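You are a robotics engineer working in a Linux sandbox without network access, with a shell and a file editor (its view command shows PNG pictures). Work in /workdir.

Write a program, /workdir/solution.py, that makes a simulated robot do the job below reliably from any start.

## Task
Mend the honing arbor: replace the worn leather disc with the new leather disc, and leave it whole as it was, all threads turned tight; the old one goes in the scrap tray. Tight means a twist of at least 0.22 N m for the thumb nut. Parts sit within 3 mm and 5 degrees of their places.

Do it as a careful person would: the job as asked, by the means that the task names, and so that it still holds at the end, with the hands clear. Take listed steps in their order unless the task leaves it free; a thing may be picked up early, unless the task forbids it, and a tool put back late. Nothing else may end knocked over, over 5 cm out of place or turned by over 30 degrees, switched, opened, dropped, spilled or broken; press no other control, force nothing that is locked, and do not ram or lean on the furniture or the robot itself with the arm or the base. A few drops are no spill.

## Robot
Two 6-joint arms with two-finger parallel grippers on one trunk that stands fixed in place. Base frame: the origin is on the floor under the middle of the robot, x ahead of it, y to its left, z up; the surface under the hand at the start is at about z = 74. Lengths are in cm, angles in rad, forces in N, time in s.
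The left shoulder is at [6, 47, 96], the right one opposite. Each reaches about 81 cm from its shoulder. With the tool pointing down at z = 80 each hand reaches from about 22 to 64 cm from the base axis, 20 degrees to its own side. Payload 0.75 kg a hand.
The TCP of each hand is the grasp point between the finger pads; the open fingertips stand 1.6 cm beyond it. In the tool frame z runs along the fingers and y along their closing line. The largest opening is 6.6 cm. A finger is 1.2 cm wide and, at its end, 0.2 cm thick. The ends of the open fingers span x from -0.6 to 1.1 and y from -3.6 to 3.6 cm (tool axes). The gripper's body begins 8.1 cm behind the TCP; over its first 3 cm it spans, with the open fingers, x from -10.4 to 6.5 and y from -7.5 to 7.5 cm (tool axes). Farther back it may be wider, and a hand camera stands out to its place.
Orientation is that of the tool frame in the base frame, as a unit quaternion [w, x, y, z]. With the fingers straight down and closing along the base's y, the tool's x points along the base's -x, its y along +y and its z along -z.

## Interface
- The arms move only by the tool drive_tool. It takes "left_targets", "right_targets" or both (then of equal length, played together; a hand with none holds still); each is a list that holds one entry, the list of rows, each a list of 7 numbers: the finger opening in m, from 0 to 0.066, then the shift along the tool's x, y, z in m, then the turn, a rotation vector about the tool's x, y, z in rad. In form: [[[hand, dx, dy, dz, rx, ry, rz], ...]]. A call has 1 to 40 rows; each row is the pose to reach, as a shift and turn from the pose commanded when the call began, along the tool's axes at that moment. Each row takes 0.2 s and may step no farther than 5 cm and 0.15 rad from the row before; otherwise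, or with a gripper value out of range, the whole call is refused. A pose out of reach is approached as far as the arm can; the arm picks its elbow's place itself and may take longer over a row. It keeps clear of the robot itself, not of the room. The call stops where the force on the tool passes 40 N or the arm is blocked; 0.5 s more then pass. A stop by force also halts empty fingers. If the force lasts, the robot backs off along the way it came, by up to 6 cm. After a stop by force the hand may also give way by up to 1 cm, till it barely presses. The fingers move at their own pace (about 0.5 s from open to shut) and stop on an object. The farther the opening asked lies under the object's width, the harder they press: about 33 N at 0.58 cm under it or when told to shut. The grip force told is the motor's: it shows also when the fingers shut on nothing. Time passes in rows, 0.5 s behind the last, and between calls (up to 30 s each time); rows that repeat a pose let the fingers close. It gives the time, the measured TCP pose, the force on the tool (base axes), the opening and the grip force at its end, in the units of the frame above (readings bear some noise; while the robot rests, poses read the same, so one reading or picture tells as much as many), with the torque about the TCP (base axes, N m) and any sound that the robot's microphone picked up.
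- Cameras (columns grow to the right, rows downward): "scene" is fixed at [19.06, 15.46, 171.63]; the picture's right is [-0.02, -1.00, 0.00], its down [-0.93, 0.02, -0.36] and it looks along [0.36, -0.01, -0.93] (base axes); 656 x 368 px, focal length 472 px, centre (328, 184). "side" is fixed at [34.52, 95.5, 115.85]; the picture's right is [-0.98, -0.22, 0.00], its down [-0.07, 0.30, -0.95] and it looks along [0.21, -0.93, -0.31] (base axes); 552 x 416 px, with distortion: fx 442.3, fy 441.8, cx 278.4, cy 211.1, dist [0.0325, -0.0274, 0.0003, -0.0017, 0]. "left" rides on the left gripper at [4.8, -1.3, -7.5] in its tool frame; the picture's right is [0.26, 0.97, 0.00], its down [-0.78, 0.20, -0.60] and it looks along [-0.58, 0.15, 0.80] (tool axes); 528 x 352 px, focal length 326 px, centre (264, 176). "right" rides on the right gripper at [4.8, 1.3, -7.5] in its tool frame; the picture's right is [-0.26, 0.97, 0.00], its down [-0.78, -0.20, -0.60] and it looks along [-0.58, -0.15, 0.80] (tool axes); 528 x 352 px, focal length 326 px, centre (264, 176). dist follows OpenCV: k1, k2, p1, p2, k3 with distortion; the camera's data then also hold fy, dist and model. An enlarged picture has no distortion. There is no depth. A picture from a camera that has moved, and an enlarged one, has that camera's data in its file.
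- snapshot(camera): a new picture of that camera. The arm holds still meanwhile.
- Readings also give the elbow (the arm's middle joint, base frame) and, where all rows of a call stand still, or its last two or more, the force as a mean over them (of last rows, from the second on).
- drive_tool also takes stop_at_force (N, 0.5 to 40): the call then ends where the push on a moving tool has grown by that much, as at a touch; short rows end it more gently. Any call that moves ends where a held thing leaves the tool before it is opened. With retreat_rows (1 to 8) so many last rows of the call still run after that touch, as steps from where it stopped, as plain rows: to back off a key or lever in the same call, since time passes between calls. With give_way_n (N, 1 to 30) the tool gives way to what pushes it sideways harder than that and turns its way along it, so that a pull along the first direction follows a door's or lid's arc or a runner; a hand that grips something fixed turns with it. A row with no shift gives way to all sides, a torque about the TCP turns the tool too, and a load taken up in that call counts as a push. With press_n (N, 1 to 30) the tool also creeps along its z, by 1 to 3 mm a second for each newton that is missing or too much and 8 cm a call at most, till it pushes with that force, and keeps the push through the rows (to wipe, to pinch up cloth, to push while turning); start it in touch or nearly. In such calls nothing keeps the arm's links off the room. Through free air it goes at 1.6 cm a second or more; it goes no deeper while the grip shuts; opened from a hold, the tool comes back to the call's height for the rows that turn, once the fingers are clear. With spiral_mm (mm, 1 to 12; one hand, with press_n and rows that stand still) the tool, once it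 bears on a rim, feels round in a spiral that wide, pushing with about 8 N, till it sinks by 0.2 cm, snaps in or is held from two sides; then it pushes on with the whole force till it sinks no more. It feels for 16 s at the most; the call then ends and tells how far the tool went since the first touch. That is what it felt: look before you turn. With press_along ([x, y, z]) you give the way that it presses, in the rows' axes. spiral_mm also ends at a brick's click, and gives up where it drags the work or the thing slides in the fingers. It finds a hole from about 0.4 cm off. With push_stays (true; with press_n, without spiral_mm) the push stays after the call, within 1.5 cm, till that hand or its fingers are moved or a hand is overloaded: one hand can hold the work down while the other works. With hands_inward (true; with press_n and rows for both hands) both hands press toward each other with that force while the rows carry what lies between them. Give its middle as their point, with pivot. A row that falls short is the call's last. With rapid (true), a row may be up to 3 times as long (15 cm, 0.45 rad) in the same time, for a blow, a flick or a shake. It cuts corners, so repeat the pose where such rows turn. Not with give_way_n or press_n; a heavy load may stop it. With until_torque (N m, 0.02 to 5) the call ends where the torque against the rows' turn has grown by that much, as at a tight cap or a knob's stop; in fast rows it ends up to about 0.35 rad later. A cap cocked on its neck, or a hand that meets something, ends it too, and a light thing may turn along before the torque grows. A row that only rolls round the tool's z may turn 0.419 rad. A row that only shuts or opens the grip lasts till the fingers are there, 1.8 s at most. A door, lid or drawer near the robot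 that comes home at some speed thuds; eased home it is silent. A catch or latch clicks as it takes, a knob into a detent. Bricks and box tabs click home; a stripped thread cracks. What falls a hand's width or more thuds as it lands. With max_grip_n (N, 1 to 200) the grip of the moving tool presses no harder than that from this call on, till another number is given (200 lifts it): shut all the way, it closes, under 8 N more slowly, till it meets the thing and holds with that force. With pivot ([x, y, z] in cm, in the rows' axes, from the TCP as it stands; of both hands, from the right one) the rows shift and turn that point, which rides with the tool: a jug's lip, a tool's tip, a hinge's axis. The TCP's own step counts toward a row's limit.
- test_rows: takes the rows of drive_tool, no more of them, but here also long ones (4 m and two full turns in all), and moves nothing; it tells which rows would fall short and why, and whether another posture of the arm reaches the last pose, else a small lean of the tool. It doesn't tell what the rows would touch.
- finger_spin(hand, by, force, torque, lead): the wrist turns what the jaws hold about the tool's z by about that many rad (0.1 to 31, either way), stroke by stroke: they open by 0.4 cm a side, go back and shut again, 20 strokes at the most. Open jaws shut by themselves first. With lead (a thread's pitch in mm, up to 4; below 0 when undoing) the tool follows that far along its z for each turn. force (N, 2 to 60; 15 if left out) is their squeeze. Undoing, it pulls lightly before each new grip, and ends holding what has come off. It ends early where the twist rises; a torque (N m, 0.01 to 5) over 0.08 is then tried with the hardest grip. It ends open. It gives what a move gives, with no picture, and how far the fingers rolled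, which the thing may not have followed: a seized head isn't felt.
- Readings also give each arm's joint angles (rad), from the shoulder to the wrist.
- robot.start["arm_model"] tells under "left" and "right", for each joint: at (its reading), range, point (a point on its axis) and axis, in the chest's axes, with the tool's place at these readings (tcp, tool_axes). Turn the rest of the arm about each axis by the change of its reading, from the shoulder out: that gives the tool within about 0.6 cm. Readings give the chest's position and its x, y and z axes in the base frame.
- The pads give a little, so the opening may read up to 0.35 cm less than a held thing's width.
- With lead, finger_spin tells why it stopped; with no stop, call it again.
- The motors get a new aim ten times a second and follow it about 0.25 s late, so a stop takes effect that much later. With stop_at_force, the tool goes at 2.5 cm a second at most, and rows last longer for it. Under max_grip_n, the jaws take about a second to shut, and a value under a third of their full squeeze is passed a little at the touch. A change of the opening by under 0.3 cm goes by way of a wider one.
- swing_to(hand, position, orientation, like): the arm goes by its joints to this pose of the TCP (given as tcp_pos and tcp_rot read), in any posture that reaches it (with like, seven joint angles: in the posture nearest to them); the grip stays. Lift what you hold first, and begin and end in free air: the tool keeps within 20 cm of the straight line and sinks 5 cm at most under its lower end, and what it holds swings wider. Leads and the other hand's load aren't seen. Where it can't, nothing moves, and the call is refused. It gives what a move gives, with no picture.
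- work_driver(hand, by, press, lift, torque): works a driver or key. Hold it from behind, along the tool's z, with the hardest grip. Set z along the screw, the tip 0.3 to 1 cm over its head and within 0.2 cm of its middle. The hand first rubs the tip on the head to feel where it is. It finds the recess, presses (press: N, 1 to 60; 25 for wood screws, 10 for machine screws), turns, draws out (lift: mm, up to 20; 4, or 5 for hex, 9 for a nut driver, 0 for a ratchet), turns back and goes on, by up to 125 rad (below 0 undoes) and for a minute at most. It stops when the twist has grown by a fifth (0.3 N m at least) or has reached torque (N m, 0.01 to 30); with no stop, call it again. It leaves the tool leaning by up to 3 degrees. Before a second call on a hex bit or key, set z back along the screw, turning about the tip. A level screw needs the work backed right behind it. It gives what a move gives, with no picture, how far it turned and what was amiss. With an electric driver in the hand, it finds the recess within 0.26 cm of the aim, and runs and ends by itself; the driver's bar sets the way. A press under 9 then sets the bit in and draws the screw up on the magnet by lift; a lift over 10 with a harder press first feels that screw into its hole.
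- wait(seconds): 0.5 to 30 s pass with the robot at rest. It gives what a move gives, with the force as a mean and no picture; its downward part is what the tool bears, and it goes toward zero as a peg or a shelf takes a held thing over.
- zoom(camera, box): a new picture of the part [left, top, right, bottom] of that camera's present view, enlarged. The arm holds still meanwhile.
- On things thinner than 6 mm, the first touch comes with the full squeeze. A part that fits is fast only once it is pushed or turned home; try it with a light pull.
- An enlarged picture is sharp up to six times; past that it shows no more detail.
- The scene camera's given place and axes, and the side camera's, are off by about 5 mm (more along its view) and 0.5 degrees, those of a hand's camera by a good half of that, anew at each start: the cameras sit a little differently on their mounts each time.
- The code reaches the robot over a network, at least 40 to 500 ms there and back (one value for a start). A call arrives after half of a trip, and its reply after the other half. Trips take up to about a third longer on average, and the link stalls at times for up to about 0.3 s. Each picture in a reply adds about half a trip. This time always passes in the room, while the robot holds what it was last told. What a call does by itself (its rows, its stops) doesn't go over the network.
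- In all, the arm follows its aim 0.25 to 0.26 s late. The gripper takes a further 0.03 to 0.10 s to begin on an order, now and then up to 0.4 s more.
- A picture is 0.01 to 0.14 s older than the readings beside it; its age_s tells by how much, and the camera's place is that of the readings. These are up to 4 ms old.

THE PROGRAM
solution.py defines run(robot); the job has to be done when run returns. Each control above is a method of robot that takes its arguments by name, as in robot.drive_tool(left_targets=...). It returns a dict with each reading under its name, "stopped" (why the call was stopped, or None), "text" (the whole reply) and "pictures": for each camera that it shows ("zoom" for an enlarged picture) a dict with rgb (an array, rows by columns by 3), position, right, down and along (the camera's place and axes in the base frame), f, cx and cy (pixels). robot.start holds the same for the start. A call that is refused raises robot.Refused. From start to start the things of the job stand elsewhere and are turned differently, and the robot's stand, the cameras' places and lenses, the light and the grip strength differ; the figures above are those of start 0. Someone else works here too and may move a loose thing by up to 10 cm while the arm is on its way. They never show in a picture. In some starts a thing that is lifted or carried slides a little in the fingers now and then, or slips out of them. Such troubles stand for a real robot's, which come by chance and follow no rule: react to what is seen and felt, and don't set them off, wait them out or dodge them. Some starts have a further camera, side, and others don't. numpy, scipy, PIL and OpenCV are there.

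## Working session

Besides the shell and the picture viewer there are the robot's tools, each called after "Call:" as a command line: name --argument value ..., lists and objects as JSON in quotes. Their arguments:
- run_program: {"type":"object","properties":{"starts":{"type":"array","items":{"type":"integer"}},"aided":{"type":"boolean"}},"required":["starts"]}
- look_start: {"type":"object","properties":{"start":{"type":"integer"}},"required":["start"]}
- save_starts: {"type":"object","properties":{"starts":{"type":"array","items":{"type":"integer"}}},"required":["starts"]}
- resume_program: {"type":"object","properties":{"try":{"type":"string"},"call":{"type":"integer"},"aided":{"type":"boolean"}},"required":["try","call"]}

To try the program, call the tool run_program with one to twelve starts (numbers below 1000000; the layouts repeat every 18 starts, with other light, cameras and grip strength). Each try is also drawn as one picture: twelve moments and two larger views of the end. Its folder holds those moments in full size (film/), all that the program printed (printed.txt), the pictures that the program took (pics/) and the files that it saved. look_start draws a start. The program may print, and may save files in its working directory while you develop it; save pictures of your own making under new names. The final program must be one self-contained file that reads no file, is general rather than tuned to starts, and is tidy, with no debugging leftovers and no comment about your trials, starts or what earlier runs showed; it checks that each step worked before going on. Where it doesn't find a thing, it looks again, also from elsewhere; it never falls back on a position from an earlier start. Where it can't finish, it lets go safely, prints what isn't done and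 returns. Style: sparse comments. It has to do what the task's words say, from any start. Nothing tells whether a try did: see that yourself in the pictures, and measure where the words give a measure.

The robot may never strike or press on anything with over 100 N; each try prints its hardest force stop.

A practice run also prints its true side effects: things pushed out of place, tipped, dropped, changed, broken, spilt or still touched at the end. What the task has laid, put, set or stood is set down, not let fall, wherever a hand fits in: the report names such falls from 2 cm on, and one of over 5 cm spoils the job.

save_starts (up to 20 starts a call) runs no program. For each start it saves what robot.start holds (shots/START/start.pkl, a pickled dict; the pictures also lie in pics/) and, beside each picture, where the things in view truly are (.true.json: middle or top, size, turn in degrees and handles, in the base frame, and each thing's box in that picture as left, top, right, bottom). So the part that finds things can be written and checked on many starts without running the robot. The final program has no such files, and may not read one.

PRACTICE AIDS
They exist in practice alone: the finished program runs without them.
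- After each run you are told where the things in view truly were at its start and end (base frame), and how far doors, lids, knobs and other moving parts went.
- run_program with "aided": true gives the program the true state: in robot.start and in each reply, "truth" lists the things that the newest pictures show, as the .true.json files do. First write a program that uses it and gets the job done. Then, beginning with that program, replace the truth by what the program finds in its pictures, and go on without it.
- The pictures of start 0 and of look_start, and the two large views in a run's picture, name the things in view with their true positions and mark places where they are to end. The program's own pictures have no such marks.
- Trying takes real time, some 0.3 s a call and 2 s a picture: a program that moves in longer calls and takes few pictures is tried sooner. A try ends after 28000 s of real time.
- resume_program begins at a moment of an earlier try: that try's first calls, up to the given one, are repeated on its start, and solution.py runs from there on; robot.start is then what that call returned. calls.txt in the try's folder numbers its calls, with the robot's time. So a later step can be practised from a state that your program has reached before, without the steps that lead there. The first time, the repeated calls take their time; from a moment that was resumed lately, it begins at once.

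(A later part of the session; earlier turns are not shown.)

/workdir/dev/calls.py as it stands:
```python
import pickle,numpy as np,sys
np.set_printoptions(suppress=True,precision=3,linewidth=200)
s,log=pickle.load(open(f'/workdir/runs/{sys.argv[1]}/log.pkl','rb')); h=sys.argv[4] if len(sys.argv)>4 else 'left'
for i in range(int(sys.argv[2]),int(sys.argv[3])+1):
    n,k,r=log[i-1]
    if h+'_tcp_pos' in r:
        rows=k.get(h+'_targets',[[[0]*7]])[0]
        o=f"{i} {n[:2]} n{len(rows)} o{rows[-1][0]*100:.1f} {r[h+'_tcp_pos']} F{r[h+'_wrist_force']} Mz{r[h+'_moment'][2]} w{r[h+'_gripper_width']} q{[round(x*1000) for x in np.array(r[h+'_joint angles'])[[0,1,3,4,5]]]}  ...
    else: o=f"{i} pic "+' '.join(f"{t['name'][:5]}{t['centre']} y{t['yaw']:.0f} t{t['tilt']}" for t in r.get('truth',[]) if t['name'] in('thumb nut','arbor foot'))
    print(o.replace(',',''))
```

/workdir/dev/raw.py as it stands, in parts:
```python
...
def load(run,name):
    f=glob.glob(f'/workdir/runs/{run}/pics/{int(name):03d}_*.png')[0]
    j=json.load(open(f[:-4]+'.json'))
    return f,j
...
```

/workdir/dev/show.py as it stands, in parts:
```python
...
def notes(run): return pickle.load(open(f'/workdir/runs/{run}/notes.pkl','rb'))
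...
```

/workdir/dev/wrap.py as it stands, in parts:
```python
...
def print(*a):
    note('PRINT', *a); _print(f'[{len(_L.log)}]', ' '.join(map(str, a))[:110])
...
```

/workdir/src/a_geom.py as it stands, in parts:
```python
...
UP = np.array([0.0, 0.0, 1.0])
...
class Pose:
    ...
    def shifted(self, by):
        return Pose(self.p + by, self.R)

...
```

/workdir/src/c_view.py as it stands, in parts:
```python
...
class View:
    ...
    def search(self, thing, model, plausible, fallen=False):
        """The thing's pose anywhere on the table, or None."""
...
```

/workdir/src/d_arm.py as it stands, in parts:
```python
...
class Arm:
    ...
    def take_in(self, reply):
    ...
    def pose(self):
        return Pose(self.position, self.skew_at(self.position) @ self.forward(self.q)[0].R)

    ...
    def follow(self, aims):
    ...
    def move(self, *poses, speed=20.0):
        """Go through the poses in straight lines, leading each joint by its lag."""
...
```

Call:
run_program --starts '[1017,1019,213,346,323,357,335,366]' --aided true

```text
start 1017: the program ran to its end; ended at 693 s after 388 calls; force stops 0; side effects: none; picture: runs/030_start1017/film.png
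truly, at the start (base frame, cm): arbor foot middle [47.4, 4.5, 81.5], turned -60.0 degrees; reeded disc middle [47.4, 4.5, 80.1], turned -60.0 degrees; brass spacer middle [47.4, 4.5, 81.8], turned -60.0 degrees; leather disc middle [47.5, 35.6, 75.9], turned 117.0 degrees; felt disc middle [47.4, 4.5, 85.5], turned -60.0 degrees; flange middle [47.4, 4.5, 86.9], turned -60.0 degrees; thumb nut middle [47.4, 4.5, 88.4], turned -60.0 degrees; worn leather disc middle [47.4, 4.5, 83.6], turned -60.0 degrees; scrap tray top [54.4, -18.7, 74.4], turned -83.0 degrees; scrap tray middle [54.4, -18.7, 75.7], turned -83.0 degrees
truly, at the end (base frame, cm): arbor foot middle [47.4, 4.6, 81.5], turned -59.0 degrees; reeded disc middle [47.4, 4.6, 80.1], turned -60.0 degrees; brass spacer middle [47.4, 4.6, 81.8], turned -60.0 degrees; leather disc middle [47.3, 4.7, 83.6], turned 87.0 degrees; felt disc middle [47.3, 4.6, 85.5], turned -115.0 degrees; flange middle [47.3, 4.6, 86.9], turned -64.0 degrees; thumb nut middle [47.4, 4.6, 88.4], turned 84.0 degrees; worn leather disc middle [54.3, -18.5, 75.4], turned -165.0 degrees; scrap tray top [54.4, -18.7, 74.4], turned -83.0 degrees; orange t-shirt middle [54.1, 57.7, 78.3], its own corners (two of the hem, then the upper outer ends) [[55.0, 48.3, 74.4], [52.4, 58.7, 74.2], [66.9, 49.7, 75.1], [47.5, 51.2, 74.1]], the middle of its top edge [57.4, 68.7, 74.4], 12% lying open; disc board middle [56.5, 31.0, 74.4], turned -90.0 degrees; scrap tray middle [54.4, -18.7, 75.7], turned -83.0 degrees
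[169] Trouble: the felt disc is not between the fingers
[216] Trouble: the left hand does not get to its place
[228] Trouble: the left hand does not get to its place
real 1033 cpu 20 sim 692.8

start 1019: the program ran to its end; ended at 563 s after 306 calls; force stops 0; side effects: none; picture: runs/030_start1019/film.png
truly, at the start (base frame, cm): arbor foot middle [57.1, 18.8, 81.5], turned -53.0 degrees; reeded disc middle [57.1, 18.8, 80.1], turned -53.0 degrees; brass spacer middle [57.1, 18.8, 81.8], turned -53.0 degrees; leather disc middle [42.2, 48.6, 75.9], turned 64.0 degrees; felt disc middle [57.1, 18.8, 85.5], turned -53.0 degrees; flange middle [57.1, 18.8, 86.9], turned -53.0 degrees; thumb nut middle [57.1, 18.8, 88.4], turned -53.0 degrees; worn leather disc middle [57.1, 18.8, 83.6], turned -53.0 degrees; scrap tray top [49.2, -2.5, 74.4], turned -92.0 degrees; scrap tray middle [49.2, -2.5, 75.7], turned -92.0 degrees
truly, at the end (base frame, cm): arbor foot middle [57.1, 18.9, 81.5], turned -52.0 degrees; reeded disc middle [57.1, 18.9, 80.1], turned -52.0 degrees; brass spacer middle [57.1, 18.9, 81.8], turned -52.0 degrees; leather disc middle [57.0, 18.9, 83.6], turned 71.0 degrees; felt disc middle [57.0, 18.9, 85.5], turned -47.0 degrees; flange middle [57.0, 18.9, 86.9], turned -48.0 degrees; thumb nut middle [57.1, 18.9, 88.4], turned 70.0 degrees; worn leather disc middle [49.2, -2.6, 75.4], turned -94.0 degrees; scrap tray top [49.2, -2.5, 74.4], turned -92.0 degrees; disc board middle [51.4, 46.6, 74.4], turned -90.0 degrees
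real 849 cpu 22 sim 562.7

start 213: the program ran to its end; ended at 601 s after 298 calls; force stops 0; side effects: none; picture: runs/030_start213/film.png
truly, at the start (base frame, cm): arbor foot middle [49.7, 11.8, 81.5], turned -79.0 degrees; reeded disc middle [49.7, 11.8, 80.1], turned -79.0 degrees; brass spacer middle [49.7, 11.8, 81.8], turned -79.0 degrees; leather disc middle [48.2, 32.1, 75.7], turned -101.0 degrees; felt disc middle [49.7, 11.8, 85.5], turned -79.0 degrees; flange middle [49.7, 11.8, 86.9], turned -79.0 degrees; thumb nut middle [49.7, 11.8, 88.4], turned -79.0 degrees; worn leather disc middle [49.7, 11.8, 83.6], turned -79.0 degrees; scrap tray top [54.6, -8.2, 74.4], turned -96.0 degrees; scrap tray middle [54.6, -8.2, 75.7], turned -96.0 degrees
truly, at the end (base frame, cm): arbor foot middle [49.7, 11.8, 81.5], turned -79.0 degrees; reeded disc middle [49.7, 11.8, 80.1], turned -79.0 degrees; brass spacer middle [49.7, 11.8, 81.8], turned -79.0 degrees; leather disc middle [49.8, 11.8, 83.6], turned -122.0 degrees; felt disc middle [49.8, 11.8, 85.5], turned -83.0 degrees; flange middle [49.8, 11.8, 86.9], turned -81.0 degrees; thumb nut middle [49.7, 11.8, 88.4], turned -90.0 degrees; worn leather disc middle [54.4, -8.2, 75.4], turned -122.0 degrees; scrap tray top [54.6, -8.2, 74.4], turned -96.0 degrees; disc board middle [58.6, 43.4, 74.4], turned -86.0 degrees; orange t-shirt middle [54.1, 67.7, 78.3], its own corners (two of the hem, then the upper outer ends) [[55.0, 58.3, 74.4], [52.4, 68.7, 74.2], [66.9, 59.7, 75.1], [47.5, 61.2, 74.1]], the middle of its top edge [57.4, 78.7, 74.4], 12% lying open
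[179] Trouble: the left hand does not get to its place
real 929 cpu 18 sim 601.3

start 346: the program ran to its end; ended at 573 s after 298 calls; force stops 0; side effects: none; picture: runs/030_start346/film.png
truly, at the start (base frame, cm): arbor foot middle [45.6, 12.1, 81.5], turned -76.0 degrees; reeded disc middle [45.6, 12.1, 80.1], turned -76.0 degrees; brass spacer middle [45.6, 12.1, 81.8], turned -76.0 degrees; leather disc middle [57.5, 28.8, 75.9], turned 151.0 degrees; felt disc middle [45.6, 12.1, 85.5], turned -76.0 degrees; flange middle [45.6, 12.1, 86.9], turned -76.0 degrees; thumb nut middle [45.6, 12.1, 88.4], turned -76.0 degrees; worn leather disc middle [45.6, 12.1, 83.6], turned -76.0 degrees; scrap tray top [54.7, -8.6, 74.4], turned -89.0 degrees; scrap tray middle [54.7, -8.6, 75.7], turned -89.0 degrees
truly, at the end (base frame, cm): arbor foot middle [45.7, 12.4, 81.5], turned -73.0 degrees; reeded disc middle [45.7, 12.4, 80.1], turned -73.0 degrees; brass spacer middle [45.7, 12.5, 81.8], turned -72.0 degrees; leather disc middle [45.6, 12.5, 83.6], turned 158.0 degrees; felt disc middle [45.6, 12.4, 85.5], turned -45.0 degrees; flange middle [45.6, 12.5, 86.9], turned -79.0 degrees; thumb nut middle [45.7, 12.4, 88.4], turned 6.0 degrees; worn leather disc middle [54.8, -8.6, 75.4], turned -116.0 degrees; scrap tray top [54.7, -8.6, 74.4], turned -89.0 degrees; disc board middle [59.9, 36.7, 74.4], turned -114.0 degrees; orange t-shirt middle [54.1, 62.7, 78.3], its own corners (two of the hem, then the upper outer ends) [[55.0, 53.3, 74.4], [52.4, 63.7, 74.2], [66.9, 54.7, 75.1], [47.5, 56.2, 74.1]], the middle of its top edge [57.4, 73.7, 74.4], 12% lying open
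[168] Trouble: the left arm stopped in row 8 (left hand): the held thing left the tool; the commanded pose is now th
real 886 cpu 21 sim 573.3

start 323: the program ran to its end; ended at 667 s after 342 calls; force stops 0; side effects: none; picture: runs/030_start323/film.png
truly, at the start (base frame, cm): arbor foot middle [48.2, 9.1, 81.5], turned -120.0 degrees; reeded disc middle [48.2, 9.1, 80.1], turned -120.0 degrees; brass spacer middle [48.2, 9.1, 81.8], turned -120.0 degrees; leather disc middle [60.5, 28.5, 75.9], turned 77.0 degrees; felt disc middle [48.2, 9.1, 85.5], turned -120.0 degrees; flange middle [48.2, 9.1, 86.9], turned -120.0 degrees; thumb nut middle [48.2, 9.1, 88.4], turned -120.0 degrees; worn leather disc middle [48.2, 9.1, 83.6], turned -120.0 degrees; scrap tray top [55.5, -13.9, 74.4], turned -80.0 degrees; scrap tray middle [55.5, -13.9, 75.7], turned -80.0 degrees; disc board middle [56.5, 37.9, 74.4], turned -90.0 degrees
truly, at the end (base frame, cm): arbor foot middle [48.2, 9.1, 81.5], turned -120.0 degrees; reeded disc middle [48.2, 9.1, 80.1], turned -121.0 degrees; brass spacer middle [48.2, 9.1, 81.8], turned -121.0 degrees; leather disc middle [48.2, 9.1, 83.6], turned 113.0 degrees; felt disc middle [48.2, 9.1, 85.5], turned -92.0 degrees; flange middle [48.2, 9.1, 86.9], turned 45.0 degrees; thumb nut middle [48.2, 9.1, 88.4], turned -31.0 degrees; worn leather disc middle [55.5, -13.4, 75.4], turned 153.0 degrees; scrap tray top [55.5, -13.9, 74.4], turned -80.0 degrees; disc board middle [56.5, 37.9, 74.4], turned -90.0 degrees; orange t-shirt middle [54.1, 62.7, 78.3], its own corners (two of the hem, then the upper outer ends) [[55.0, 53.3, 74.4], [52.4, 63.7, 74.2], [66.9, 54.7, 75.1], [47.5, 56.2, 74.1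]], the middle of its top edge [57.4, 73.7, 74.4], 12% lying open
[173] Trouble: the left arm stopped in row 7 (left hand): the held thing left the tool; the commanded pose is now th
[186] Trouble: the left arm stopped in row 10 (left hand): the held thing left the tool; the commanded pose is now t
[312] Trouble: the right arm stopped in row 9 (right hand): the held thing left the tool; the commanded pose is now 
real 973 cpu 24 sim 666.8

start 357: the program ran to its end; ended at 685 s after 341 calls; force stops 0; side effects: none; picture: runs/030_start357/film.png
truly, at the start (base frame, cm): arbor foot middle [49.7, 11.8, 81.5], turned -79.0 degrees; reeded disc middle [49.7, 11.8, 80.1], turned -79.0 degrees; brass spacer middle [49.7, 11.8, 81.8], turned -79.0 degrees; leather disc middle [48.2, 32.1, 75.7], turned -101.0 degrees; felt disc middle [49.7, 11.8, 85.5], turned -79.0 degrees; flange middle [49.7, 11.8, 86.9], turned -79.0 degrees; thumb nut middle [49.7, 11.8, 88.4], turned -79.0 degrees; worn leather disc middle [49.7, 11.8, 83.6], turned -79.0 degrees; scrap tray top [54.6, -8.2, 74.4], turned -96.0 degrees; scrap tray middle [54.6, -8.2, 75.7], turned -96.0 degrees
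truly, at the end (base frame, cm): arbor foot middle [49.7, 11.8, 81.5], turned -79.0 degrees; reeded disc middle [49.7, 11.8, 80.1], turned -79.0 degrees; brass spacer middle [49.7, 11.8, 81.8], turned -79.0 degrees; leather disc middle [49.7, 11.8, 83.6], turned -120.0 degrees; felt disc middle [49.7, 11.9, 85.5], turned -80.0 degrees; flange middle [49.7, 11.8, 86.9], turned -81.0 degrees; thumb nut middle [49.7, 11.8, 88.4], turned 19.0 degrees; worn leather disc middle [54.4, -8.3, 75.4], turned -150.0 degrees; scrap tray top [54.6, -8.2, 74.4], turned -96.0 degrees; disc board middle [58.6, 43.4, 74.4], turned -86.0 degrees; orange t-shirt middle [54.1, 67.7, 78.3], its own corners (two of the hem, then the upper outer ends) [[55.0, 58.3, 74.4], [52.4, 68.7, 74.2], [66.9, 59.7, 75.1], [47.5, 61.2, 74.1]], the middle of its top edge [57.4, 78.7, 74.4], 12% lying open
[70] Trouble: the left arm stopped in row 16 (left hand): the held thing left the tool; the commanded pose is now t
[83] Trouble: the left arm stopped in row 6 (left hand): the held thing left the tool; the commanded pose is now th
real 1013 cpu 20 sim 685.3

start 335: the program ran to its end; ended at 768 s after 435 calls; force stops 0; side effects: none; picture: runs/030_start335/film.png
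truly, at the start (base frame, cm): arbor foot middle [57.1, 18.8, 81.5], turned -53.0 degrees; reeded disc middle [57.1, 18.8, 80.1], turned -53.0 degrees; brass spacer middle [57.1, 18.8, 81.8], turned -53.0 degrees; leather disc middle [42.2, 48.6, 75.9], turned 64.0 degrees; felt disc middle [57.1, 18.8, 85.5], turned -53.0 degrees; flange middle [57.1, 18.8, 86.9], turned -53.0 degrees; thumb nut middle [57.1, 18.8, 88.4], turned -53.0 degrees; worn leather disc middle [57.1, 18.8, 83.6], turned -53.0 degrees; scrap tray top [49.2, -2.5, 74.4], turned -92.0 degrees; scrap tray middle [49.2, -2.5, 75.7], turned -92.0 degrees; disc board middle [51.4, 46.6, 74.4], turned -90.0 degrees
truly, at the end (base frame, cm): arbor foot middle [57.1, 19.0, 81.5], turned -52.0 degrees; reeded disc middle [57.1, 19.0, 80.1], turned -52.0 degrees; brass spacer middle [57.1, 18.9, 81.8], turned -52.0 degrees; leather disc middle [57.0, 19.0, 83.6], turned 38.0 degrees; felt disc middle [57.1, 18.9, 85.5], turned -51.0 degrees; flange middle [57.1, 19.0, 86.9], turned -51.0 degrees; thumb nut middle [57.1, 19.0, 88.4], turned 134.0 degrees; worn leather disc middle [49.7, -2.3, 75.4], turned -41.0 degrees; disc board middle [51.4, 46.6, 74.4], turned -90.0 degrees
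[166] Trouble: the left hand does not get to its place
[244] Trouble: the thumb nut is not in its place
real 1140 cpu 31 sim 768.5

start 366: the program ran to its end; ended at 471 s after 263 calls; force stops 0; side effects: none; picture: runs/030_start366/film.png
truly, at the start (base frame, cm): arbor foot middle [47.7, 21.0, 81.5], turned -74.0 degrees; reeded disc middle [47.7, 21.0, 80.1], turned -74.0 degrees; brass spacer middle [47.7, 21.0, 81.8], turned -74.0 degrees; leather disc middle [47.4, 49.2, 75.9], turned -141.0 degrees; felt disc middle [47.7, 21.0, 85.5], turned -74.0 degrees; flange middle [47.7, 21.0, 86.9], turned -74.0 degrees; thumb nut middle [47.7, 21.0, 88.4], turned -74.0 degrees; worn leather disc middle [47.7, 21.0, 83.6], turned -74.0 degrees; scrap tray top [49.8, -2.4, 74.4], turned -109.0 degrees; scrap tray middle [49.8, -2.4, 75.7], turned -109.0 degrees; disc board middle [51.8, 45.9, 74.4], turned -112.0 degrees
truly, at the end (base frame, cm): arbor foot middle [47.5, 20.9, 81.5], turned -76.0 degrees; reeded disc middle [47.5, 20.9, 80.1], turned -76.0 degrees; brass spacer middle [47.5, 20.9, 81.8], turned -76.0 degrees; leather disc middle [47.5, 20.9, 83.6], turned -176.0 degrees; felt disc middle [47.5, 20.9, 85.5], turned -80.0 degrees; flange middle [47.5, 20.9, 86.9], turned -47.0 degrees; thumb nut middle [47.5, 20.9, 88.4], turned 64.0 degrees; worn leather disc middle [50.1, -2.1, 75.4], turned -125.0 degrees; scrap tray top [49.8, -2.4, 74.4], turned -109.0 degrees; disc board middle [51.8, 45.9, 74.4], turned -112.0 degrees
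[148] Trouble: the flange is not between the fingers
real 739 cpu 21 sim 471.2
```

```bash
cd /workdir; f(){ awk -F'[][ ]' -v lo=$2 -v hi=$3 '$2>=lo && $2<=hi' runs/$1/notes.txt | sed 's/mid \[[^]]*\] //' | cut -c1-150; }; f 030_start1017 205 232; echo; f 030_start213 168 180; echo; f 030_start335 154 167
```

```text
[205 364s] locate felt disc [47.22 4.5 89.78] tilt [-0. -0.3] s 0.99 | true [47.4, 4.6, 90.3] y-115 t0
[206 366s] nudge [24.5 0. 0. ] got [-0.8 6.9 1.1 1.7 2.5] lags [-46. -11. -0. -0. 3. 10.]
[207 368s] nudge [23.7 0. 0. ] got [1.5 18. -46.6 -2.2 27.9] lags [-46. -11. -0. -0. 3. 10.]
[207 368s] dip [0.02 -0.11 0.36] aim [0.04 -0.02 14.9 ] hold [0.37 -0.09 2.13] | true [47.4, 4.5, 90.2] y-115 t1 [47.4, 4.5, 81.5] y-60 t0
[208 369s] nudge [-10.1 -0. -0. ] got [-0.3 -7.6 39.8 -0.1 -28.6] lags [-48. -11. -0. -0. 3. 10.]
[209 371s] nudge [-15.1 -7.9 0.5] got [-1.2 -14.1 -8.9 -7.7 11.9] lags [-48. -11. -1. -0. 3. 10.]
[210 372s] nudge [3.6 3.1 -5.1] got [-0.4 1.6 -16.6 4.9 6.4] lags [-48. -10. -1. -1. -2. 10.]
[211 374s] nudge [10.4 -0.8 0.9] got [-0.1 2.1 27.7 -2. -2.4] lags [-48. -5. 0. -1. -2. 10.]
[212 376s] nudge [-5.9 1.6 -17.3] got [1.8 -10.4 -3.8 -0.1 -23.8] lags [-46. -5. 0. -0. 2. 10.]
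[213 377s] nudge [6.5 -3. 9.3] got [0.7 24.8 -32.9 -1.8 24.6] lags [-46. -10. -1. -0. 2. 5.]
[214 379s] nudge [0. -3.3 8.2] got [1.3 -4.6 21.8 -1.2 -4.1] lags [-46. -10. -2. -0. 2. 10.]
[215 380s] nudge [-7.9 -5.6 -2.9] got [-1.3 -6.9 7.4 -6.8 -5.5] lags [-46. -10. -1. -0. 3. 10.]
[216 382s] nudge [-4.8 4.7 -2.9] got [-1. -11.4 -21.4 6.7 9.3] lags [-42. -10. -1. -1. -2. 10.]
[216 382s] PRINT Trouble: the left hand does not get to its place
[216 382s] == put_on felt disc
[216 382s] == withdraw right
[218 385s] move l [41.6 -1.2 94. ] err [-0.13 -0. -0.75] lean 6 q [0.05 1.53 0.13]
[219 385s] locate felt disc [41.32 -1.21 91.04] tilt [1.2 3.8] s 0.94 | true [41.5, -1.1, 91.4] y-115 t4
[219 385s] locate arbor [46.73 4.85 74.49] tilt [-0.1 -0.4] s 0.91 | true [47.4, 4.5, 81.5] y-60 t0
[219 385s] == thread_on
[220 389s] move l [47.3 4.3 92.1] err [-0.04 -0.04 0.44] lean 6 q [0. 1.55 0. ]
[221 390s] nudge [9.3 -2.4 -4.1] got [-0.8 12.5 1.9 -3.3 3.8] lags [-40. -7. -2. 2. -8. 4.]
[222 392s] nudge [-4.2 2.9 -9.4] got [0.5 -7.2 21.2 3.2 -18.6] lags [-38. -7. -2. 2. -3. 4.]
[223 393s] nudge [-7.9 -1.5 -6.8] got [-1.8 -1.7 3.1 -2.9 -14.7] lags [-42. -7. -1. 2. 2. 4.]
[224 395s] nudge [-7.8 6.3 5.6] got [1. -2.7 4.5 2.7 -6.4] lags [-45. -7. -1. 5. 2. 9.]
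[225 396s] nudge [-7.4 1. 8.6] got [-0.1 -1.9 -18.2 6. 13. ] lags [-48. -7. -1. 2. 2. 6.]
[226 398s] nudge [3.8 -4.6 9.3] got [0.8 11.7 9.6 -5.7 2.4] lags [-48. -12. -0. 2. 2. 10.]
[227 400s] nudge [-12.8 -1.1 -0.2] got [-0.1 -8.1 11. -0. -5.6] lags [-51. -12. -1. 2. 2. 10.]
[228 401s] nudge [-10.3 -0.8 -3. ] got [-0.6 -22.6 -7.3 -1.2 -7.6] lags [-46. -12. -1. 2. 3. 10.]
[228 401s] PRINT Trouble: the left hand does not get to its place
[228 401s] == put_on felt disc
[228 401s] == withdraw right
[230 404s] move l [41.6 -1.2 94. ] err [-0.05 0.05 -0.99] lean 6 q [0.05 1.54 0.12]
[231 404s] locate felt disc [41.41 -1.15 90.78] tilt [1.3 3.5] s 0.95 | true [41.6, -1.0, 91.1] y-115 t4
[231 404s] locate arbor [46.76 4.87 74.49] tilt [-0.1 -0.4] s 0.91 | true [47.4, 4.5, 81.5] y-60 t0
[231 404s] == thread_on
[232 408s] move l [47.4 4.3 92.1] err [-0.06 0.21 -0.4 ] lean 5 q [0.01 1.52 -0. ]

[168 344s] locate flange [35.26 31.62 77.26] tilt [0.1 0.8] s 0.98 | true [35.2, 31.6, 77.8] y-69 t1
[168 344s] == withdraw right
[169 348s] move l [45.1 5.4 93.4] err [0.01 0.11 -0.04] lean 0 q [-0.01 1.66 0.14]
[170 348s] locate flange [44.89 5.71 91.36] tilt [0.7 0.2] s 1.00 | true [44.8, 5.7, 91.9] y-81 t0
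[170 348s] locate arbor [50.03 11.81 73.9 ] tilt [0.3 -0.7] s 0.94 | true [49.7, 11.8, 81.5] y-79 t0
[170 348s] == thread_on
[171 352s] move l [50.1 11.6 91.6] err [0.04 0.11 0.14] lean 1 q [-0.02 1.55 0. ]
[172 354s] nudge [4.1 5.3 -5.2] got [0.2 2. -5.1 7.1 -4.8] lags [-48. -4. -3. 1. -6. 1.]
[173 355s] nudge [4.8 -2.4 4. ] got [0.4 6.9 7.3 -3.9 0.4] lags [-48. -5. -2. 1. -6. 4.]
[174 357s] nudge [-5.9 0.5 -2.6] got [-0.5 -16.6 10. 1.8 -13.1] lags [-43. -5. -2. 1. -1. 4.]
[175 358s] nudge [5.3 0. 2. ] got [0.8 3.7 -7.1 -1.7 1.5] lags [-43. -4. -2. 1. -1. 4.]
[176 360s] nudge [5.4 -0.3 6.6] got [-0.5 11.9 -8.8 1.8 6.7] lags [-43. -8. -2. 1. -1. 4.]
[177 362s] nudge [0. -0.8 6.9] got [0.2 -0.3 -9.8 -1.9 19.4] lags [-43. -8. -2. 1. -1. -1.]
[178 363s] nudge [3.8 0.6 -3.7] got [-0.1 8. 1.3 2. -1.8] lags [-43. -10. -2. 1. -2. -1.]
[179 365s] nudge [-4.8 -1. -2.9] got [0.5 -0.7 19.7 -1.8 -14. ] lags [-45. -10. -1. 1. 3. -1.]
[179 365s] PRINT Trouble: the left hand does not get to its place
[179 365s] == put_on flange
[179 365s] == withdraw right

[154 285s] move l [32.6 31.8 79.4] err [0.15 -0.06 0.08] lean 2 q [0.06 0.55 -0.08]
[155 285s] locate felt disc [32.57 31.81 77.27] tilt [-0.8 -0.4] s 0.99 | true [32.6, 31.8, 78.0] y-54 t1
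[155 285s] == withdraw right
[156 289s] move l [53.3 11.7 93.7] err [0.04 -0.03 -0.45] lean 4 q [0.02 1.59 0.13]
[157 289s] locate felt disc [53.23 11.68 90.85] tilt [-2.2 0.4] s 0.99 | true [53.3, 11.7, 91.6] y-51 t2
[157 289s] locate arbor [56.32 19.09 74.18] tilt [0.1 -0.6] s 0.91 | true [57.1, 18.8, 81.5] y-53 t0
[157 289s] == thread_on
[158 292s] move l [57.1 18.6 92.2] err [-0.15 0.06 -0.69] lean 2 q [0.05 1.59 -0.02]
[159 294s] nudge [-10. -1.1 -8.2] got [-0.3 -14.5 -7.3 0.3 -12. ] lags [-46. -3. -3. 4. -2. 3.]
[160 296s] nudge [8.3 -0.6 9.2] got [-0.1 6.9 3.5 -0. 3.4] lags [-46. -2. -3. 4. -2. 6.]
[161 297s] nudge [0. -0.1 3. ] got [0.1 -1.2 2.1 -0. 5.1] lags [-46. -2. -3. 4. -2. 5.]
[162 298s] nudge [0. -0.3 -3.7] got [0.3 0.2 6.6 0.1 -15.6] lags [-46. -2. -3. 4. 3. 5.]
[163 300s] nudge [-4. -1.3 7.1] got [-0.2 -1.1 -0.3 -0.1 -3. ] lags [-48. -2. -4. 4. 3. 10.]
[164 301s] nudge [0. -0.3 9.3] got [0.3 -0.4 2.2 0.1 6.2] lags [-48. -2. -4. 4. 3. 10.]
[165 303s] nudge [0. -1. 1.2] got [0.2 -1.7 -24.6 -1.9 17.3] lags [-48. -2. -3. 4. 3. 5.]
[166 304s] nudge [11. -0.1 3.8] got [-0.1 18.1 8. -0.4 6.3] lags [-48. -6. -3. 4. 3. 4.]
[166 304s] PRINT Trouble: the left hand does not get to its place
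[166 304s] == put_on felt disc
[166 304s] == withdraw right
```

```bash
cd /workdir/dev; python3 calls.py 030_start1017 196 240 | cut -c1-120; python3 - <<'E'
import pickle
s,log=pickle.load(open('/workdir/runs/030_start1017/log.pkl','rb'))
print(log[212][2]['text'][:900]); print(log[212][1])
E
```

```text
196 dr n4 o3.5 [47.5 4.18 92.44] F[-6.4 6.6 -3.1] Mz-0.01 w4.7 q[801 920 557 2 1552] r0.0 
197 pic arbor[47.4 4.5 81.5] y-60 t0 thumb[36.6 27.4 74.9] y113 t0
198 dr n8 o3.5 [47.5 4.16 91.53] F[2.8 -1.8 5.4] Mz0.01 w4.7 q[801 942 541 0 1560] r0.0 
199 dr n7 o3.5 [47.5 4.15 91.52] F[-8.8 9.3 3.9] Mz0.0 w4.7 q[801 944 538 0 1562] r0.0 
200 dr n5 o3.5 [47.46 4.2 91.54] F[9.5 -8.2 5.1] Mz-0.04 w4.7 q[801 932 564 -2 1545] r0.0 
201 dr n5 o3.5 [47.43 4.3 91.63] F[4.9 -5.1 0.2] Mz-0.02 w4.7 q[801 929 565 -3 1548] r0.0 
202 dr n4 o3.5 [47.4 4.27 92.17] F[5.8 -7.4 1.9] Mz0.02 w4.7 q[801 918 567 -2 1548] r0.0 
203 dr n4 o3.5 [47.4 4.28 92.14] F[4.9 -5.0 -0.1] Mz0.01 w4.7 q[801 918 569 -2 1548] r0.0 
204 dr n4 o3.5 [47.32 4.33 91.94] F[-6.1 3.8 -2.4] Mz-0.02 w4.7 q[801 916 578 -2 1545] r0.0 
205 pic arbor[47.4 4.5 81.5] y-60 t0 thumb[36.6 27.4 74.9] y113 t0
206 dr n7 o3.5 [47.26 4.41 91.49] F[-5.9 5.5 -1.8] Mz-0.01 w4.7 q[801 923 578 0 1546] r0.0 
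207 dr n6 o3.5 [47.35 4.25 91.85] F[2.9 -3.3 1.6] Mz0.02 w4.7 q[803 942 532 -2 1574] r0.0 
208 dr n5 o3.5 [47.3 4.33 91.09] F[4.8 -5.6 -1.6] Mz-0.01 w4.7 q[803 934 572 -2 1546] r0.0 
209 dr n5 o3.5 [47.45 4.5 92.19] F[-4.7 5.6 -2.7] Mz0.01 w4.7 q[801 920 564 -10 1559] r0.0 
210 dr n4 o3.5 [47.5 4.34 92.61] F[-6.8 7.3 -2.5] Mz-0.02 w4.7 q[801 922 548 -5 1566] r0.0 
211 dr n5 o3.5 [47.23 4.69 91.61] F[-6.1 6.9 -2.6] Mz0.02 w4.7 q[801 923 574 -7 1562] r0.0 
212 dr n6 o3.5 [47.56 4.2 92.4] F[4.4 -5.8 0.6] Mz0.02 w4.7 q[803 913 571 -7 1539] r0.0 
213 dr n5 o3.5 [47.54 4.21 91.92] F[5.5 -5.1 1.0] Mz0.0 w4.7 q[803 937 538 -9 1564] r0.0 
214 dr n5 o3.5 [47.31 4.37 91.51] F[8.2 -11.0 0.7] Mz-0.01 w4.7 q[805 934 560 -10 1559] r0.0 
215 dr n4 o3.5 [47.47 4.51 91.7] F[5.3 -6.1 1.4] Mz-0.02 w4.7 q[803 927 567 -17 1553] r0.0 
216 dr n4 o3.5 [47.57 4.3 93.04] F[-8.1 7.2 -2.1] Mz0.02 w4.7 q[803 915 545 -10 1562] r0.0 
217 sw n1 o0.0 [47.56 4.3 93.27] F[-4.8 5.4 -2.3] Mz-0.01 w4.7 q[803 915 538 -10 1569] r0.0 
218 dr n8 o3.5 [41.5 -1.21 93.24] F[7.6 -9.1 1.4] Mz0.01 w4.7 q[918 902 565 54 1534] r0.1 
219 pic arbor[47.4 4.5 81.5] y-60 t0 thumb[36.6 27.4 74.9] y113 t0
220 dr n14 o3.5 [47.29 4.25 92.53] F[-0.9 -0.7 0.6] Mz0.01 w4.7 q[801 911 571 3 1550] r0.0 
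221 dr n5 o3.5 [47.26 4.44 91.72] F[0.6 -0.7 -0.2] Mz0.01 w4.7 q[801 923 572 0 1553] r0.0 
222 dr n5 o3.5 [47.21 4.36 91.51] F[8.3 -9.9 5.2] Mz0.03 w4.7 q[801 916 593 3 1534] r0.0 
223 dr n4 o3.5 [47.5 4.3 91.54] F[7.9 -9.1 1.5] Mz0.03 w4.7 q[799 915 597 0 1520] r0.0 
224 dr n4 o3.5 [47.46 4.18 91.57] F[5.8 -5.5 0.7] Mz-0.02 w4.7 q[801 911 602 3 1515] r0.0 
225 dr n5 o3.5 [47.43 4.05 92.24] F[6.2 -6.9 1.3] Mz0.0 w4.7 q[801 909 583 9 1527] r0.0 
226 dr n5 o3.5 [47.29 4.29 91.23] F[9.2 -9.6 0.6] Mz-0.01 w4.7 q[801 922 593 3 1529] r0.0 
227 dr n5 o3.5 [47.26 4.33 91.37] F[9.8 -9.7 1.4] Mz0.01 w4.7 q[801 913 604 3 1524] r0.0 
228 dr n5 o3.5 [47.56 4.11 92.97] F[-2.1 3.0 -1.1] Mz-0.01 w4.7 q[801 890 597 2 1517] r0.0 
229 sw n1 o0.0 [47.53 4.14 93.17] F[-7.7 7.3 -3.4] Mz0.0 w4.7 q[801 890 592 2 1522] r0.0 
230 dr n9 o3.5 [41.55 -1.19 93.0] F[7.5 -10.4 2.2] Mz-0.03 w4.7 q[918 909 560 52 1536] r0.1 
231 pic arbor[47.4 4.5 81.5] y-60 t0 thumb[36.6 27.4 74.9] y113 t0
232 dr n14 o3.5 [47.31 4.52 91.69] F[6.6 -6.9 1.4] Mz0.0 w4.7 q[798 904 611 7 1524] r-0.0 
233 dr n5 o3.5 [47.68 3.89 92.73] F[3.1 -3.3 0.5] Mz-0.01 w4.7 q[798 895 597 16 1503] r-0.0 
234 dr n6 o3.5 [47.52 4.13 92.54] F[-4.6 3.0 -1.8] Mz0.0 w4.72 q[798 904 583 14 1529] r-0.0 
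235 dr n5 o3.5 [47.39 4.2 92.23] F[-8.1 8.5 -2.3] Mz-0.04 w4.72 q[799 918 565 10 1548] r-0.0 
236 dr n4 o3.5 [47.21 4.38 91.62] F[0.7 -0.5 -0.5] Mz0.02 w4.72 q[799 925 571 9 1555] r-0.0 
237 dr n5 o3.5 [47.37 4.4 91.49] F[1.3 -1.6 -0.5] Mz0.0 w4.72 q[799 923 581 3 1541] r-0.0 
238 dr n5 o3.5 [47.47 4.29 92.06] F[-6.8 5.7 -2.4] Mz-0.01 w4.72 q[798 920 567 7 1548] r-0.0 
239 dr n4 o3.5 [47.31 4.44 91.64] F[-0.4 0.4 -1.0] Mz-0.03 w4.72 q[798 922 578 7 1548] r-0.0 
240 dr n5 o3.5 [47.23 4.31 91.57] F[-0.4 1.3 -1.1] Mz-0.01 w4.72 q[799 918 585 12 1541] r-0.0 
time: 377.4
left_tcp_pos: [47.54, 4.21, 91.92]
left_tcp_rot: [0.049, 0.387, 0.921, -0.017]
left_wrist_force: [5.5, -5.1, 1.0]
left_moment: [0.15, 0.13, 0.0]
left_gripper_width: 4.7
left_gripper_force: 32.6
left_joint angles: [0.803, 0.937, 0.0, 0.538, -0.009, 1.564, 0.005]
left_elbow: [25.2, 27.32, 108.89]
right_tcp_pos: [29.79, -39.61, 102.63]
right_tcp_rot: [-0.006, -0.149, 0.989, -0.002]
right_wrist_force: [0.5, -0.5, 0.7]
right_moment: [0.02, -0.01, 0.01]
right_gripper_width: 6.59
right_gripper_force: 0.0
right_joint angles: [0.302, -0.346, 0.0, 2.039, -0.002, 1.463, 0.002]
right_elbow: [1.58, -48.44, 126.34]
left joints allow a turn about the tool's z of: [2.967, -2.967]
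chest position: [0.01, 0.0, 95.99]
chest axes: [[1.0, 0.0, 0.0], [0.0, 1.0, 0.0], [0.0, 0.0, 1.0]]
{'left_targets': [[[0.035, 0.003311742934289583, 0.0004303848462497228, 0.012884050354457628, -0.002571333394094457, 0.0260588873052591, 0.0002104241074126364], [0.035, 0.004638211793052136, 0.000726734609135562, 0.014765265538989212, -0.0041150468515710045, 0.03399042366059327, 0.0002754319615564604], [0.035, 0.004638211793052136, 0.000726734609135562, 0.014765265538989212, -0.0041150468515710045, 0.03399042366059327, 0.0002754319615564604], [0.035, 0.004638211793052136, 0.000726734609135562, 0.014765265538989212, -0.0041150468515710045, 0.03399042366059327, 0.0002754319615564604], [0.035, 0.0013343442336591948, 0.0008364008497997588, 0.0020384494395126753, -0.004251670040447755, 0.008273920658009986, 0.00011524259407608023]]]}
```

```bash
cd /workdir; cat > solution.py <<'E'
import numpy as np
def run(robot):
    def show(r): print(r['time'], r['left_tcp_pos'], r['left_wrist_force'][0], [round(r['left_joint angles'][i]*1000) for i in (1,3,5)])
    show(robot.start)
    for i in range(14): show(robot.wait(seconds=0.5))
    for i in range(12):
        r=robot.snapshot(camera='left'); print(r.get('time'), r['pictures']['left']['position'])
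E
```

```text
(no output)
```

Call:
resume_program --try "030_start1017" --call 213

```text
start 1017: the program ran to its end; ended at 394 s after 26 calls; force stops 0; side effects: hone felt is still touched; picture: runs/031_start1017/film.png
truly, at the start (base frame, cm): arbor foot middle [47.4, 4.5, 81.5], turned -60.0 degrees; reeded disc middle [47.4, 4.5, 80.1], turned -60.0 degrees; brass spacer middle [47.4, 4.5, 81.8], turned -60.0 degrees; leather disc middle [47.5, 35.6, 75.9], turned 117.0 degrees; felt disc middle [47.4, 4.5, 85.5], turned -60.0 degrees; flange middle [47.4, 4.5, 86.9], turned -60.0 degrees; thumb nut middle [47.4, 4.5, 88.4], turned -60.0 degrees; worn leather disc middle [47.4, 4.5, 83.6], turned -60.0 degrees; scrap tray top [54.4, -18.7, 74.4], turned -83.0 degrees; scrap tray middle [54.4, -18.7, 75.7], turned -83.0 degrees
truly, at the end (base frame, cm): arbor foot middle [47.4, 4.5, 81.5], turned -60.0 degrees; reeded disc middle [47.4, 4.5, 80.1], turned -60.0 degrees; brass spacer middle [47.4, 4.5, 81.8], turned -60.0 degrees; leather disc middle [47.3, 4.5, 83.6], turned 87.0 degrees; felt disc middle [47.6, 4.4, 90.3], turned -115.0 degrees; flange middle [32.3, 33.2, 74.5], turned -46.0 degrees; thumb nut middle [36.6, 27.4, 74.9], turned 113.0 degrees; worn leather disc middle [32.3, 0.5, 75.0], turned -77.0 degrees; scrap tray top [54.4, -18.7, 74.4], turned -83.0 degrees; scrap tray middle [54.4, -18.7, 75.7], turned -83.0 degrees; disc board middle [56.5, 31.0, 74.4], turned -90.0 degrees; arbor leaflet middle [85.5, 18.0, 87.3], turned -84.0 degrees
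377.4 [47.52, 4.21, 91.93] 5.7 [937, 538, 1564]
378.5 [47.52, 4.2, 91.93] 4.9 [937, 538, 1564]
379.6 [47.52, 4.2, 91.93] 4.9 [937, 539, 1564]
380.6 [47.52, 4.2, 91.93] 5.1 [937, 539, 1564]
381.7 [47.51, 4.2, 91.94] 3.4 [937, 539, 1562]
382.8 [47.51, 4.2, 91.94] 3.8 [937, 539, 1562]
383.9 [47.51, 4.2, 91.95] 4.2 [935, 539, 1562]
385.0 [47.51, 4.2, 91.95] 3.2 [935, 541, 1562]
386.1 [47.51, 4.2, 91.96] 2.8 [935, 541, 1562]
387.1 [47.51, 4.19, 91.97] 3.0 [935, 541, 1562]
388.2 [47.51, 4.19, 91.98] 2.9 [935, 541, 1562]
389.3 [47.51, 4.19, 91.98] 2.1 [935, 541, 1562]
390.4 [47.51, 4.19, 91.98] 2.8 [935, 541, 1560]
391.4 [47.51, 4.19, 91.99] 1.0 [935, 541, 1560]
392.5 [47.51, 4.18, 92.0] 2.4 [934, 541, 1560]
None [42.59  7.24 98.88]
None [42.59  7.24 98.88]
None [42.59  7.24 98.88]
None [42.59  7.24 98.88]
None [42.59  7.24 98.88]
None [42.59  7.24 98.88]
None [42.59  7.24 98.88]
None [42.59  7.24 98.88]
None [42.59  7.24 98.88]
None [42.59  7.24 98.88]
None [42.59  7.24 98.88]
None [42.59  7.24 98.88]
```

```bash
cd /workdir/dev; cat > t63.py <<'E'
import glob,re,numpy as np,sys
np.set_printoptions(precision=1,suppress=True,linewidth=200)
for run in sorted(sum((glob.glob(f'/workdir/runs/{k}_*') for k in sys.argv[1:]),[])):
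    ph=''; D={}
    for l in open(run+'/notes.txt'):
        if '==' in l and 'withdraw' not in l: ph='hover' if 'thread_on' in l else 'other'
        m=re.search(r'nudge \[(.*?)\] got \[(.*?)\] lags \[(.*?)\]',l)
        if m:
            a,g,lg=(np.array(x.split(),float) for x in m.groups())
            if a[1] or a[2]: D.setdefault(ph,[]).append([g[1]-a[0],g[2],g[3]-a[1],g[4]-a[2],*lg])
    print(run[14:],*[f"{p} n{len(D[p])} rms{np.sqrt((np.array(D[p])[:,:4]**2).mean(0))}" for p in ('other','hover') if p in D],np.median(D['hover'],0)[4:])
E
python3 t63.py 024 030
```

```text
024_start211 other n5 rms[2.4 1.9 3.6 2.3] hover n24 rms[2.9 5.7 2.2 3.9] [-48.   -5.   -2.    3.   -4.    0.5]
024_start212 other n2 rms[0.8 2.4 0.7 4.8] hover n35 rms[3.2 6.  2.  5.6] [-47.  -7.  -2.   4.  -3.   4.]
024_start217 other n17 rms[1.3 2.5 2.9 4.1] hover n30 rms[1.3 3.  2.3 4.5] [-49.  -2.  -1.   2.  -2.   5.]
024_start220 other n5 rms[2.6 2.2 2.7 4.9] hover n17 rms[0.4 1.9 2.1 3.7] [-50.  -5.  -4.   4.  -3.   0.]
024_start221 other n8 rms[1.4 1.5 2.7 2.4] hover n28 rms[1.  1.8 1.9 3.6] [-44.   -5.   -3.    3.   -2.5   7. ]
024_start232 other n2 rms[3.  7.  2.8 1.2] hover n23 rms[1.2 6.2 1.5 4.8] [-46.  -5.  -3.   3.  -4.   2.]
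024_start234 other n4 rms[0.5 4.3 2.8 4.5] hover n28 rms[1.  1.5 2.  4.3] [-46.  -3.  -2.   3.  -6.   7.]
024_start241 other n4 rms[1.3 1.1 3.3 1.9] hover n30 rms[0.4 2.  2.5 3.4] [-46.  -5.  -2.   1.  -8.   3.]
024_start242 other n6 rms[1.2 2.6 1.6 5.2] hover n18 rms[1.  1.2 1.6 3.3] [-46.   -6.   -1.    2.5  -4.    1.5]
024_start246 other n7 rms[2.3 1.8 2.5 2.7] hover n17 rms[1.6 2.1 1.9 2.8] [-51.  -5.  -2.   2.  -6.   7.]
024_start251 other n2 rms[3.5 2.3 2.4 3.8] hover n25 rms[2.1 5.7 1.8 4.1] [-55.  -6.  -3.   3.  -4.   0.]
024_start254 hover n21 rms[0.7 1.1 2.3 2.5] [-46.  -4.  -1.   1.  -5.   1.]
030_start1017 other n26 rms[ 5.3 12.3  1.9  8. ] hover n69 rms[ 5.2 12.1  1.9  7.3] [-46.  -9.  -1.   0.   1.   4.]
030_start1019 other n14 rms[3.2 8.6 2.  5.4] hover n32 rms[ 2.7 10.6  2.2  6.7] [-49.  -6.  -3.   6.  -3.  -1.]
030_start213 other n11 rms[2.2 4.9 1.9 4.7] hover n30 rms[3.6 7.3 1.2 5.2] [-47.  -8.  -2.   1.  -2.   1.]
030_start323 other n12 rms[3.5 7.4 1.5 6.1] hover n31 rms[4.6 6.1 2.  4.5] [-53.  -7.  -2.   2.  -2.   3.]
030_start335 other n20 rms[ 5.  14.3  2.   7.7] hover n78 rms[ 5.1 11.4  1.4  7.1] [-48. -10.  -1.   3.  -2.  -1.]
030_start346 other n6 rms[2.1 3.6 2.  3.3] hover n32 rms[0.6 1.2 1.4 3.8] [-48.   -5.   -3.5   3.   -1.    2. ]
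030_start357 other n21 rms[1.9 4.8 2.  4.4] hover n41 rms[ 3.1 10.4  1.9  6. ] [-42.  -1.  -3.   1.   2.   5.]
030_start366 hover n22 rms[0.4 0.9 2.7 3.1] [-43.   -4.   -2.    3.5  -2.    2.5]
```

```bash
cd /workdir; cat > dev/mkx.py <<'E'
# mkx.py RUN body.py : solution = src + embedded start + body
import pickle,sys,glob,base64,zlib,numpy as np
s,log=pickle.load(open(f'/workdir/runs/{sys.argv[1]}/log.pkl','rb'))
s={k:v for k,v in s.items() if k!='truth'}; s['pictures']={c:dict(p,rgb=np.zeros((8,8,3),np.uint8).tolist()) for c,p in s['pictures'].items()}
src=''.join(open(f).read() for f in sorted(glob.glob('/workdir/src/*.py')))
src+=f"\nimport pickle,base64,zlib\n_S=pickle.loads(zlib.decompress(base64.b64decode({base64.b64encode(zlib.compress(pickle.dumps(s)))!r})))\n"
src+='''
class _R:
    def __init__(s,r): s.r=r; s.start=_S; s.Refused=r.Refused; s.last=r.start
    def __getattr__(s,n):
        def f(**k): s.last=getattr(s.r,n)(**k); return s.last
        return f
def get_arm(robot):
    np.set_printoptions(precision=1,suppress=True,linewidth=200)
    r=_R(robot); a=Arm(r,'left'); a.take_in(robot.start); a.opening=3.5; return a
'''
open('/workdir/solution.py','w').write(src+open(sys.argv[2]).read())
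E
cat > dev/y1.py <<'E'
def run(robot):
    a=get_arm(robot); a.move(a.pose.shifted(UP*3),speed=4)
    def show(t): print(t,((a.q-a.aim)*1000)[:5],a.robot.last['left_wrist_force'][0])
    show('move')
    for i in range(4): a.follow([a.aim]*4); show('hold')
    for j in (3,4,1,2):
        for d in (2,-2,6,-6,12,-12):
            a.follow([a.aim+np.eye(6)[j]*d/1000]); show(f'j{j} {d}')
E
python3 dev/mkx.py 030_start1017 dev/y1.py
```

```text
(no output)
```

Call:
resume_program --try "030_start1017" --call 213

```text
start 1017: the program ran to its end; ended at 405 s after 30 calls; force stops 0; side effects: hone felt is still touched; picture: runs/032_start1017/film.png
truly, at the start (base frame, cm): arbor foot middle [47.4, 4.5, 81.5], turned -60.0 degrees; reeded disc middle [47.4, 4.5, 80.1], turned -60.0 degrees; brass spacer middle [47.4, 4.5, 81.8], turned -60.0 degrees; leather disc middle [47.5, 35.6, 75.9], turned 117.0 degrees; felt disc middle [47.4, 4.5, 85.5], turned -60.0 degrees; flange middle [47.4, 4.5, 86.9], turned -60.0 degrees; thumb nut middle [47.4, 4.5, 88.4], turned -60.0 degrees; worn leather disc middle [47.4, 4.5, 83.6], turned -60.0 degrees; scrap tray top [54.4, -18.7, 74.4], turned -83.0 degrees; scrap tray middle [54.4, -18.7, 75.7], turned -83.0 degrees
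truly, at the end (base frame, cm): arbor foot middle [47.4, 4.5, 81.5], turned -60.0 degrees; reeded disc middle [47.4, 4.5, 80.1], turned -60.0 degrees; brass spacer middle [47.4, 4.5, 81.8], turned -60.0 degrees; leather disc middle [47.3, 4.5, 83.6], turned 87.0 degrees; felt disc middle [47.5, 4.4, 93.2], turned -115.0 degrees; flange middle [32.3, 33.2, 74.5], turned -46.0 degrees; thumb nut middle [36.6, 27.4, 74.9], turned 113.0 degrees; worn leather disc middle [32.3, 0.5, 75.0], turned -77.0 degrees; scrap tray top [54.4, -18.7, 74.4], turned -83.0 degrees; scrap tray middle [54.4, -18.7, 75.7], turned -83.0 degrees; disc board middle [56.5, 31.0, 74.4], turned -90.0 degrees; arbor leaflet middle [85.5, 18.0, 87.3], turned -84.0 degrees
move [-0.7 18.4 25.7 -0.1 -5.8] -5.5
hold [-0.9 18.6 22.7 -0.1 -4.5] -5.9
hold [-0.8 18.3 22.1 -0.1 -5.1] -5.3
hold [-0.5 18.3 20.9 -0.  -4.1] -3.4
hold [-0.5 18.7 19.1 -0.  -3.4] -3.8
j3 2 [-0.5 18.5 17.2 -2.  -1.1] -5.8
j3 -2 [-0.4 18.3 17.   0.  -1.3] -6.4
j3 6 [-0.3 18.6 15.6 -3.9 -0.7] -2.9
j3 -6 [ 0.  18.6 15.1  2.2 -1.3] -5.0
j3 12 [-0.2 17.7  2.5  0.1  1.6] -1.2
j3 -12 [-0.6 17.3  6.   6.  -2. ] -6.6
j4 2 [-0.6 17.9  4.9  6.  -3.2] -1.6
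j4 -2 [-0.6 18.   4.9  6.  -1.2] -5.5
j4 6 [-0.7 20.  14.3  5.9 -8.6] 5.7
j4 -6 [-1.1 18.1 12.6  5.8 -0.4] -7.6
j4 12 [ -0.   20.7  17.2   4.1 -13.3] 5.8
j4 -12 [ -0.1  20.1  25.8   2.1 -10.4] 4.6
j1 2 [ -0.1  18.1  25.8   2.1 -10.4] 1.2
j1 -2 [ -0.1  19.2  27.1   2.1 -11.4] -4.8
j1 6 [ 0.2 12.1 11.7  2.2 -1.5] -8.8
j1 -6 [ 0.  17.9  8.7  2.2  0.9] -7.3
j1 12 [ 0.1  7.3  6.4  2.2 -3.4] 2.5
j1 -12 [-0.3 18.1  7.   2.   1.9] -7.1
j2 2 [ 0.  20.3 11.7  2.2 -1.7] 6.1
j2 -2 [ 0.1 19.8 15.2  2.2 -2.6] -3.8
j2 6 [ 0.1 21.5 17.6  2.2 -7.2] 5.7
j2 -6 [ 0.  18.3  6.9  2.2  1.6] -7.7
j2 12 [ 0.4 20.2 10.5  1.6 -6.6] -4.9
j2 -12 [ 0.9 20.6 15.1 -0.2 -3.2] 0.0
```

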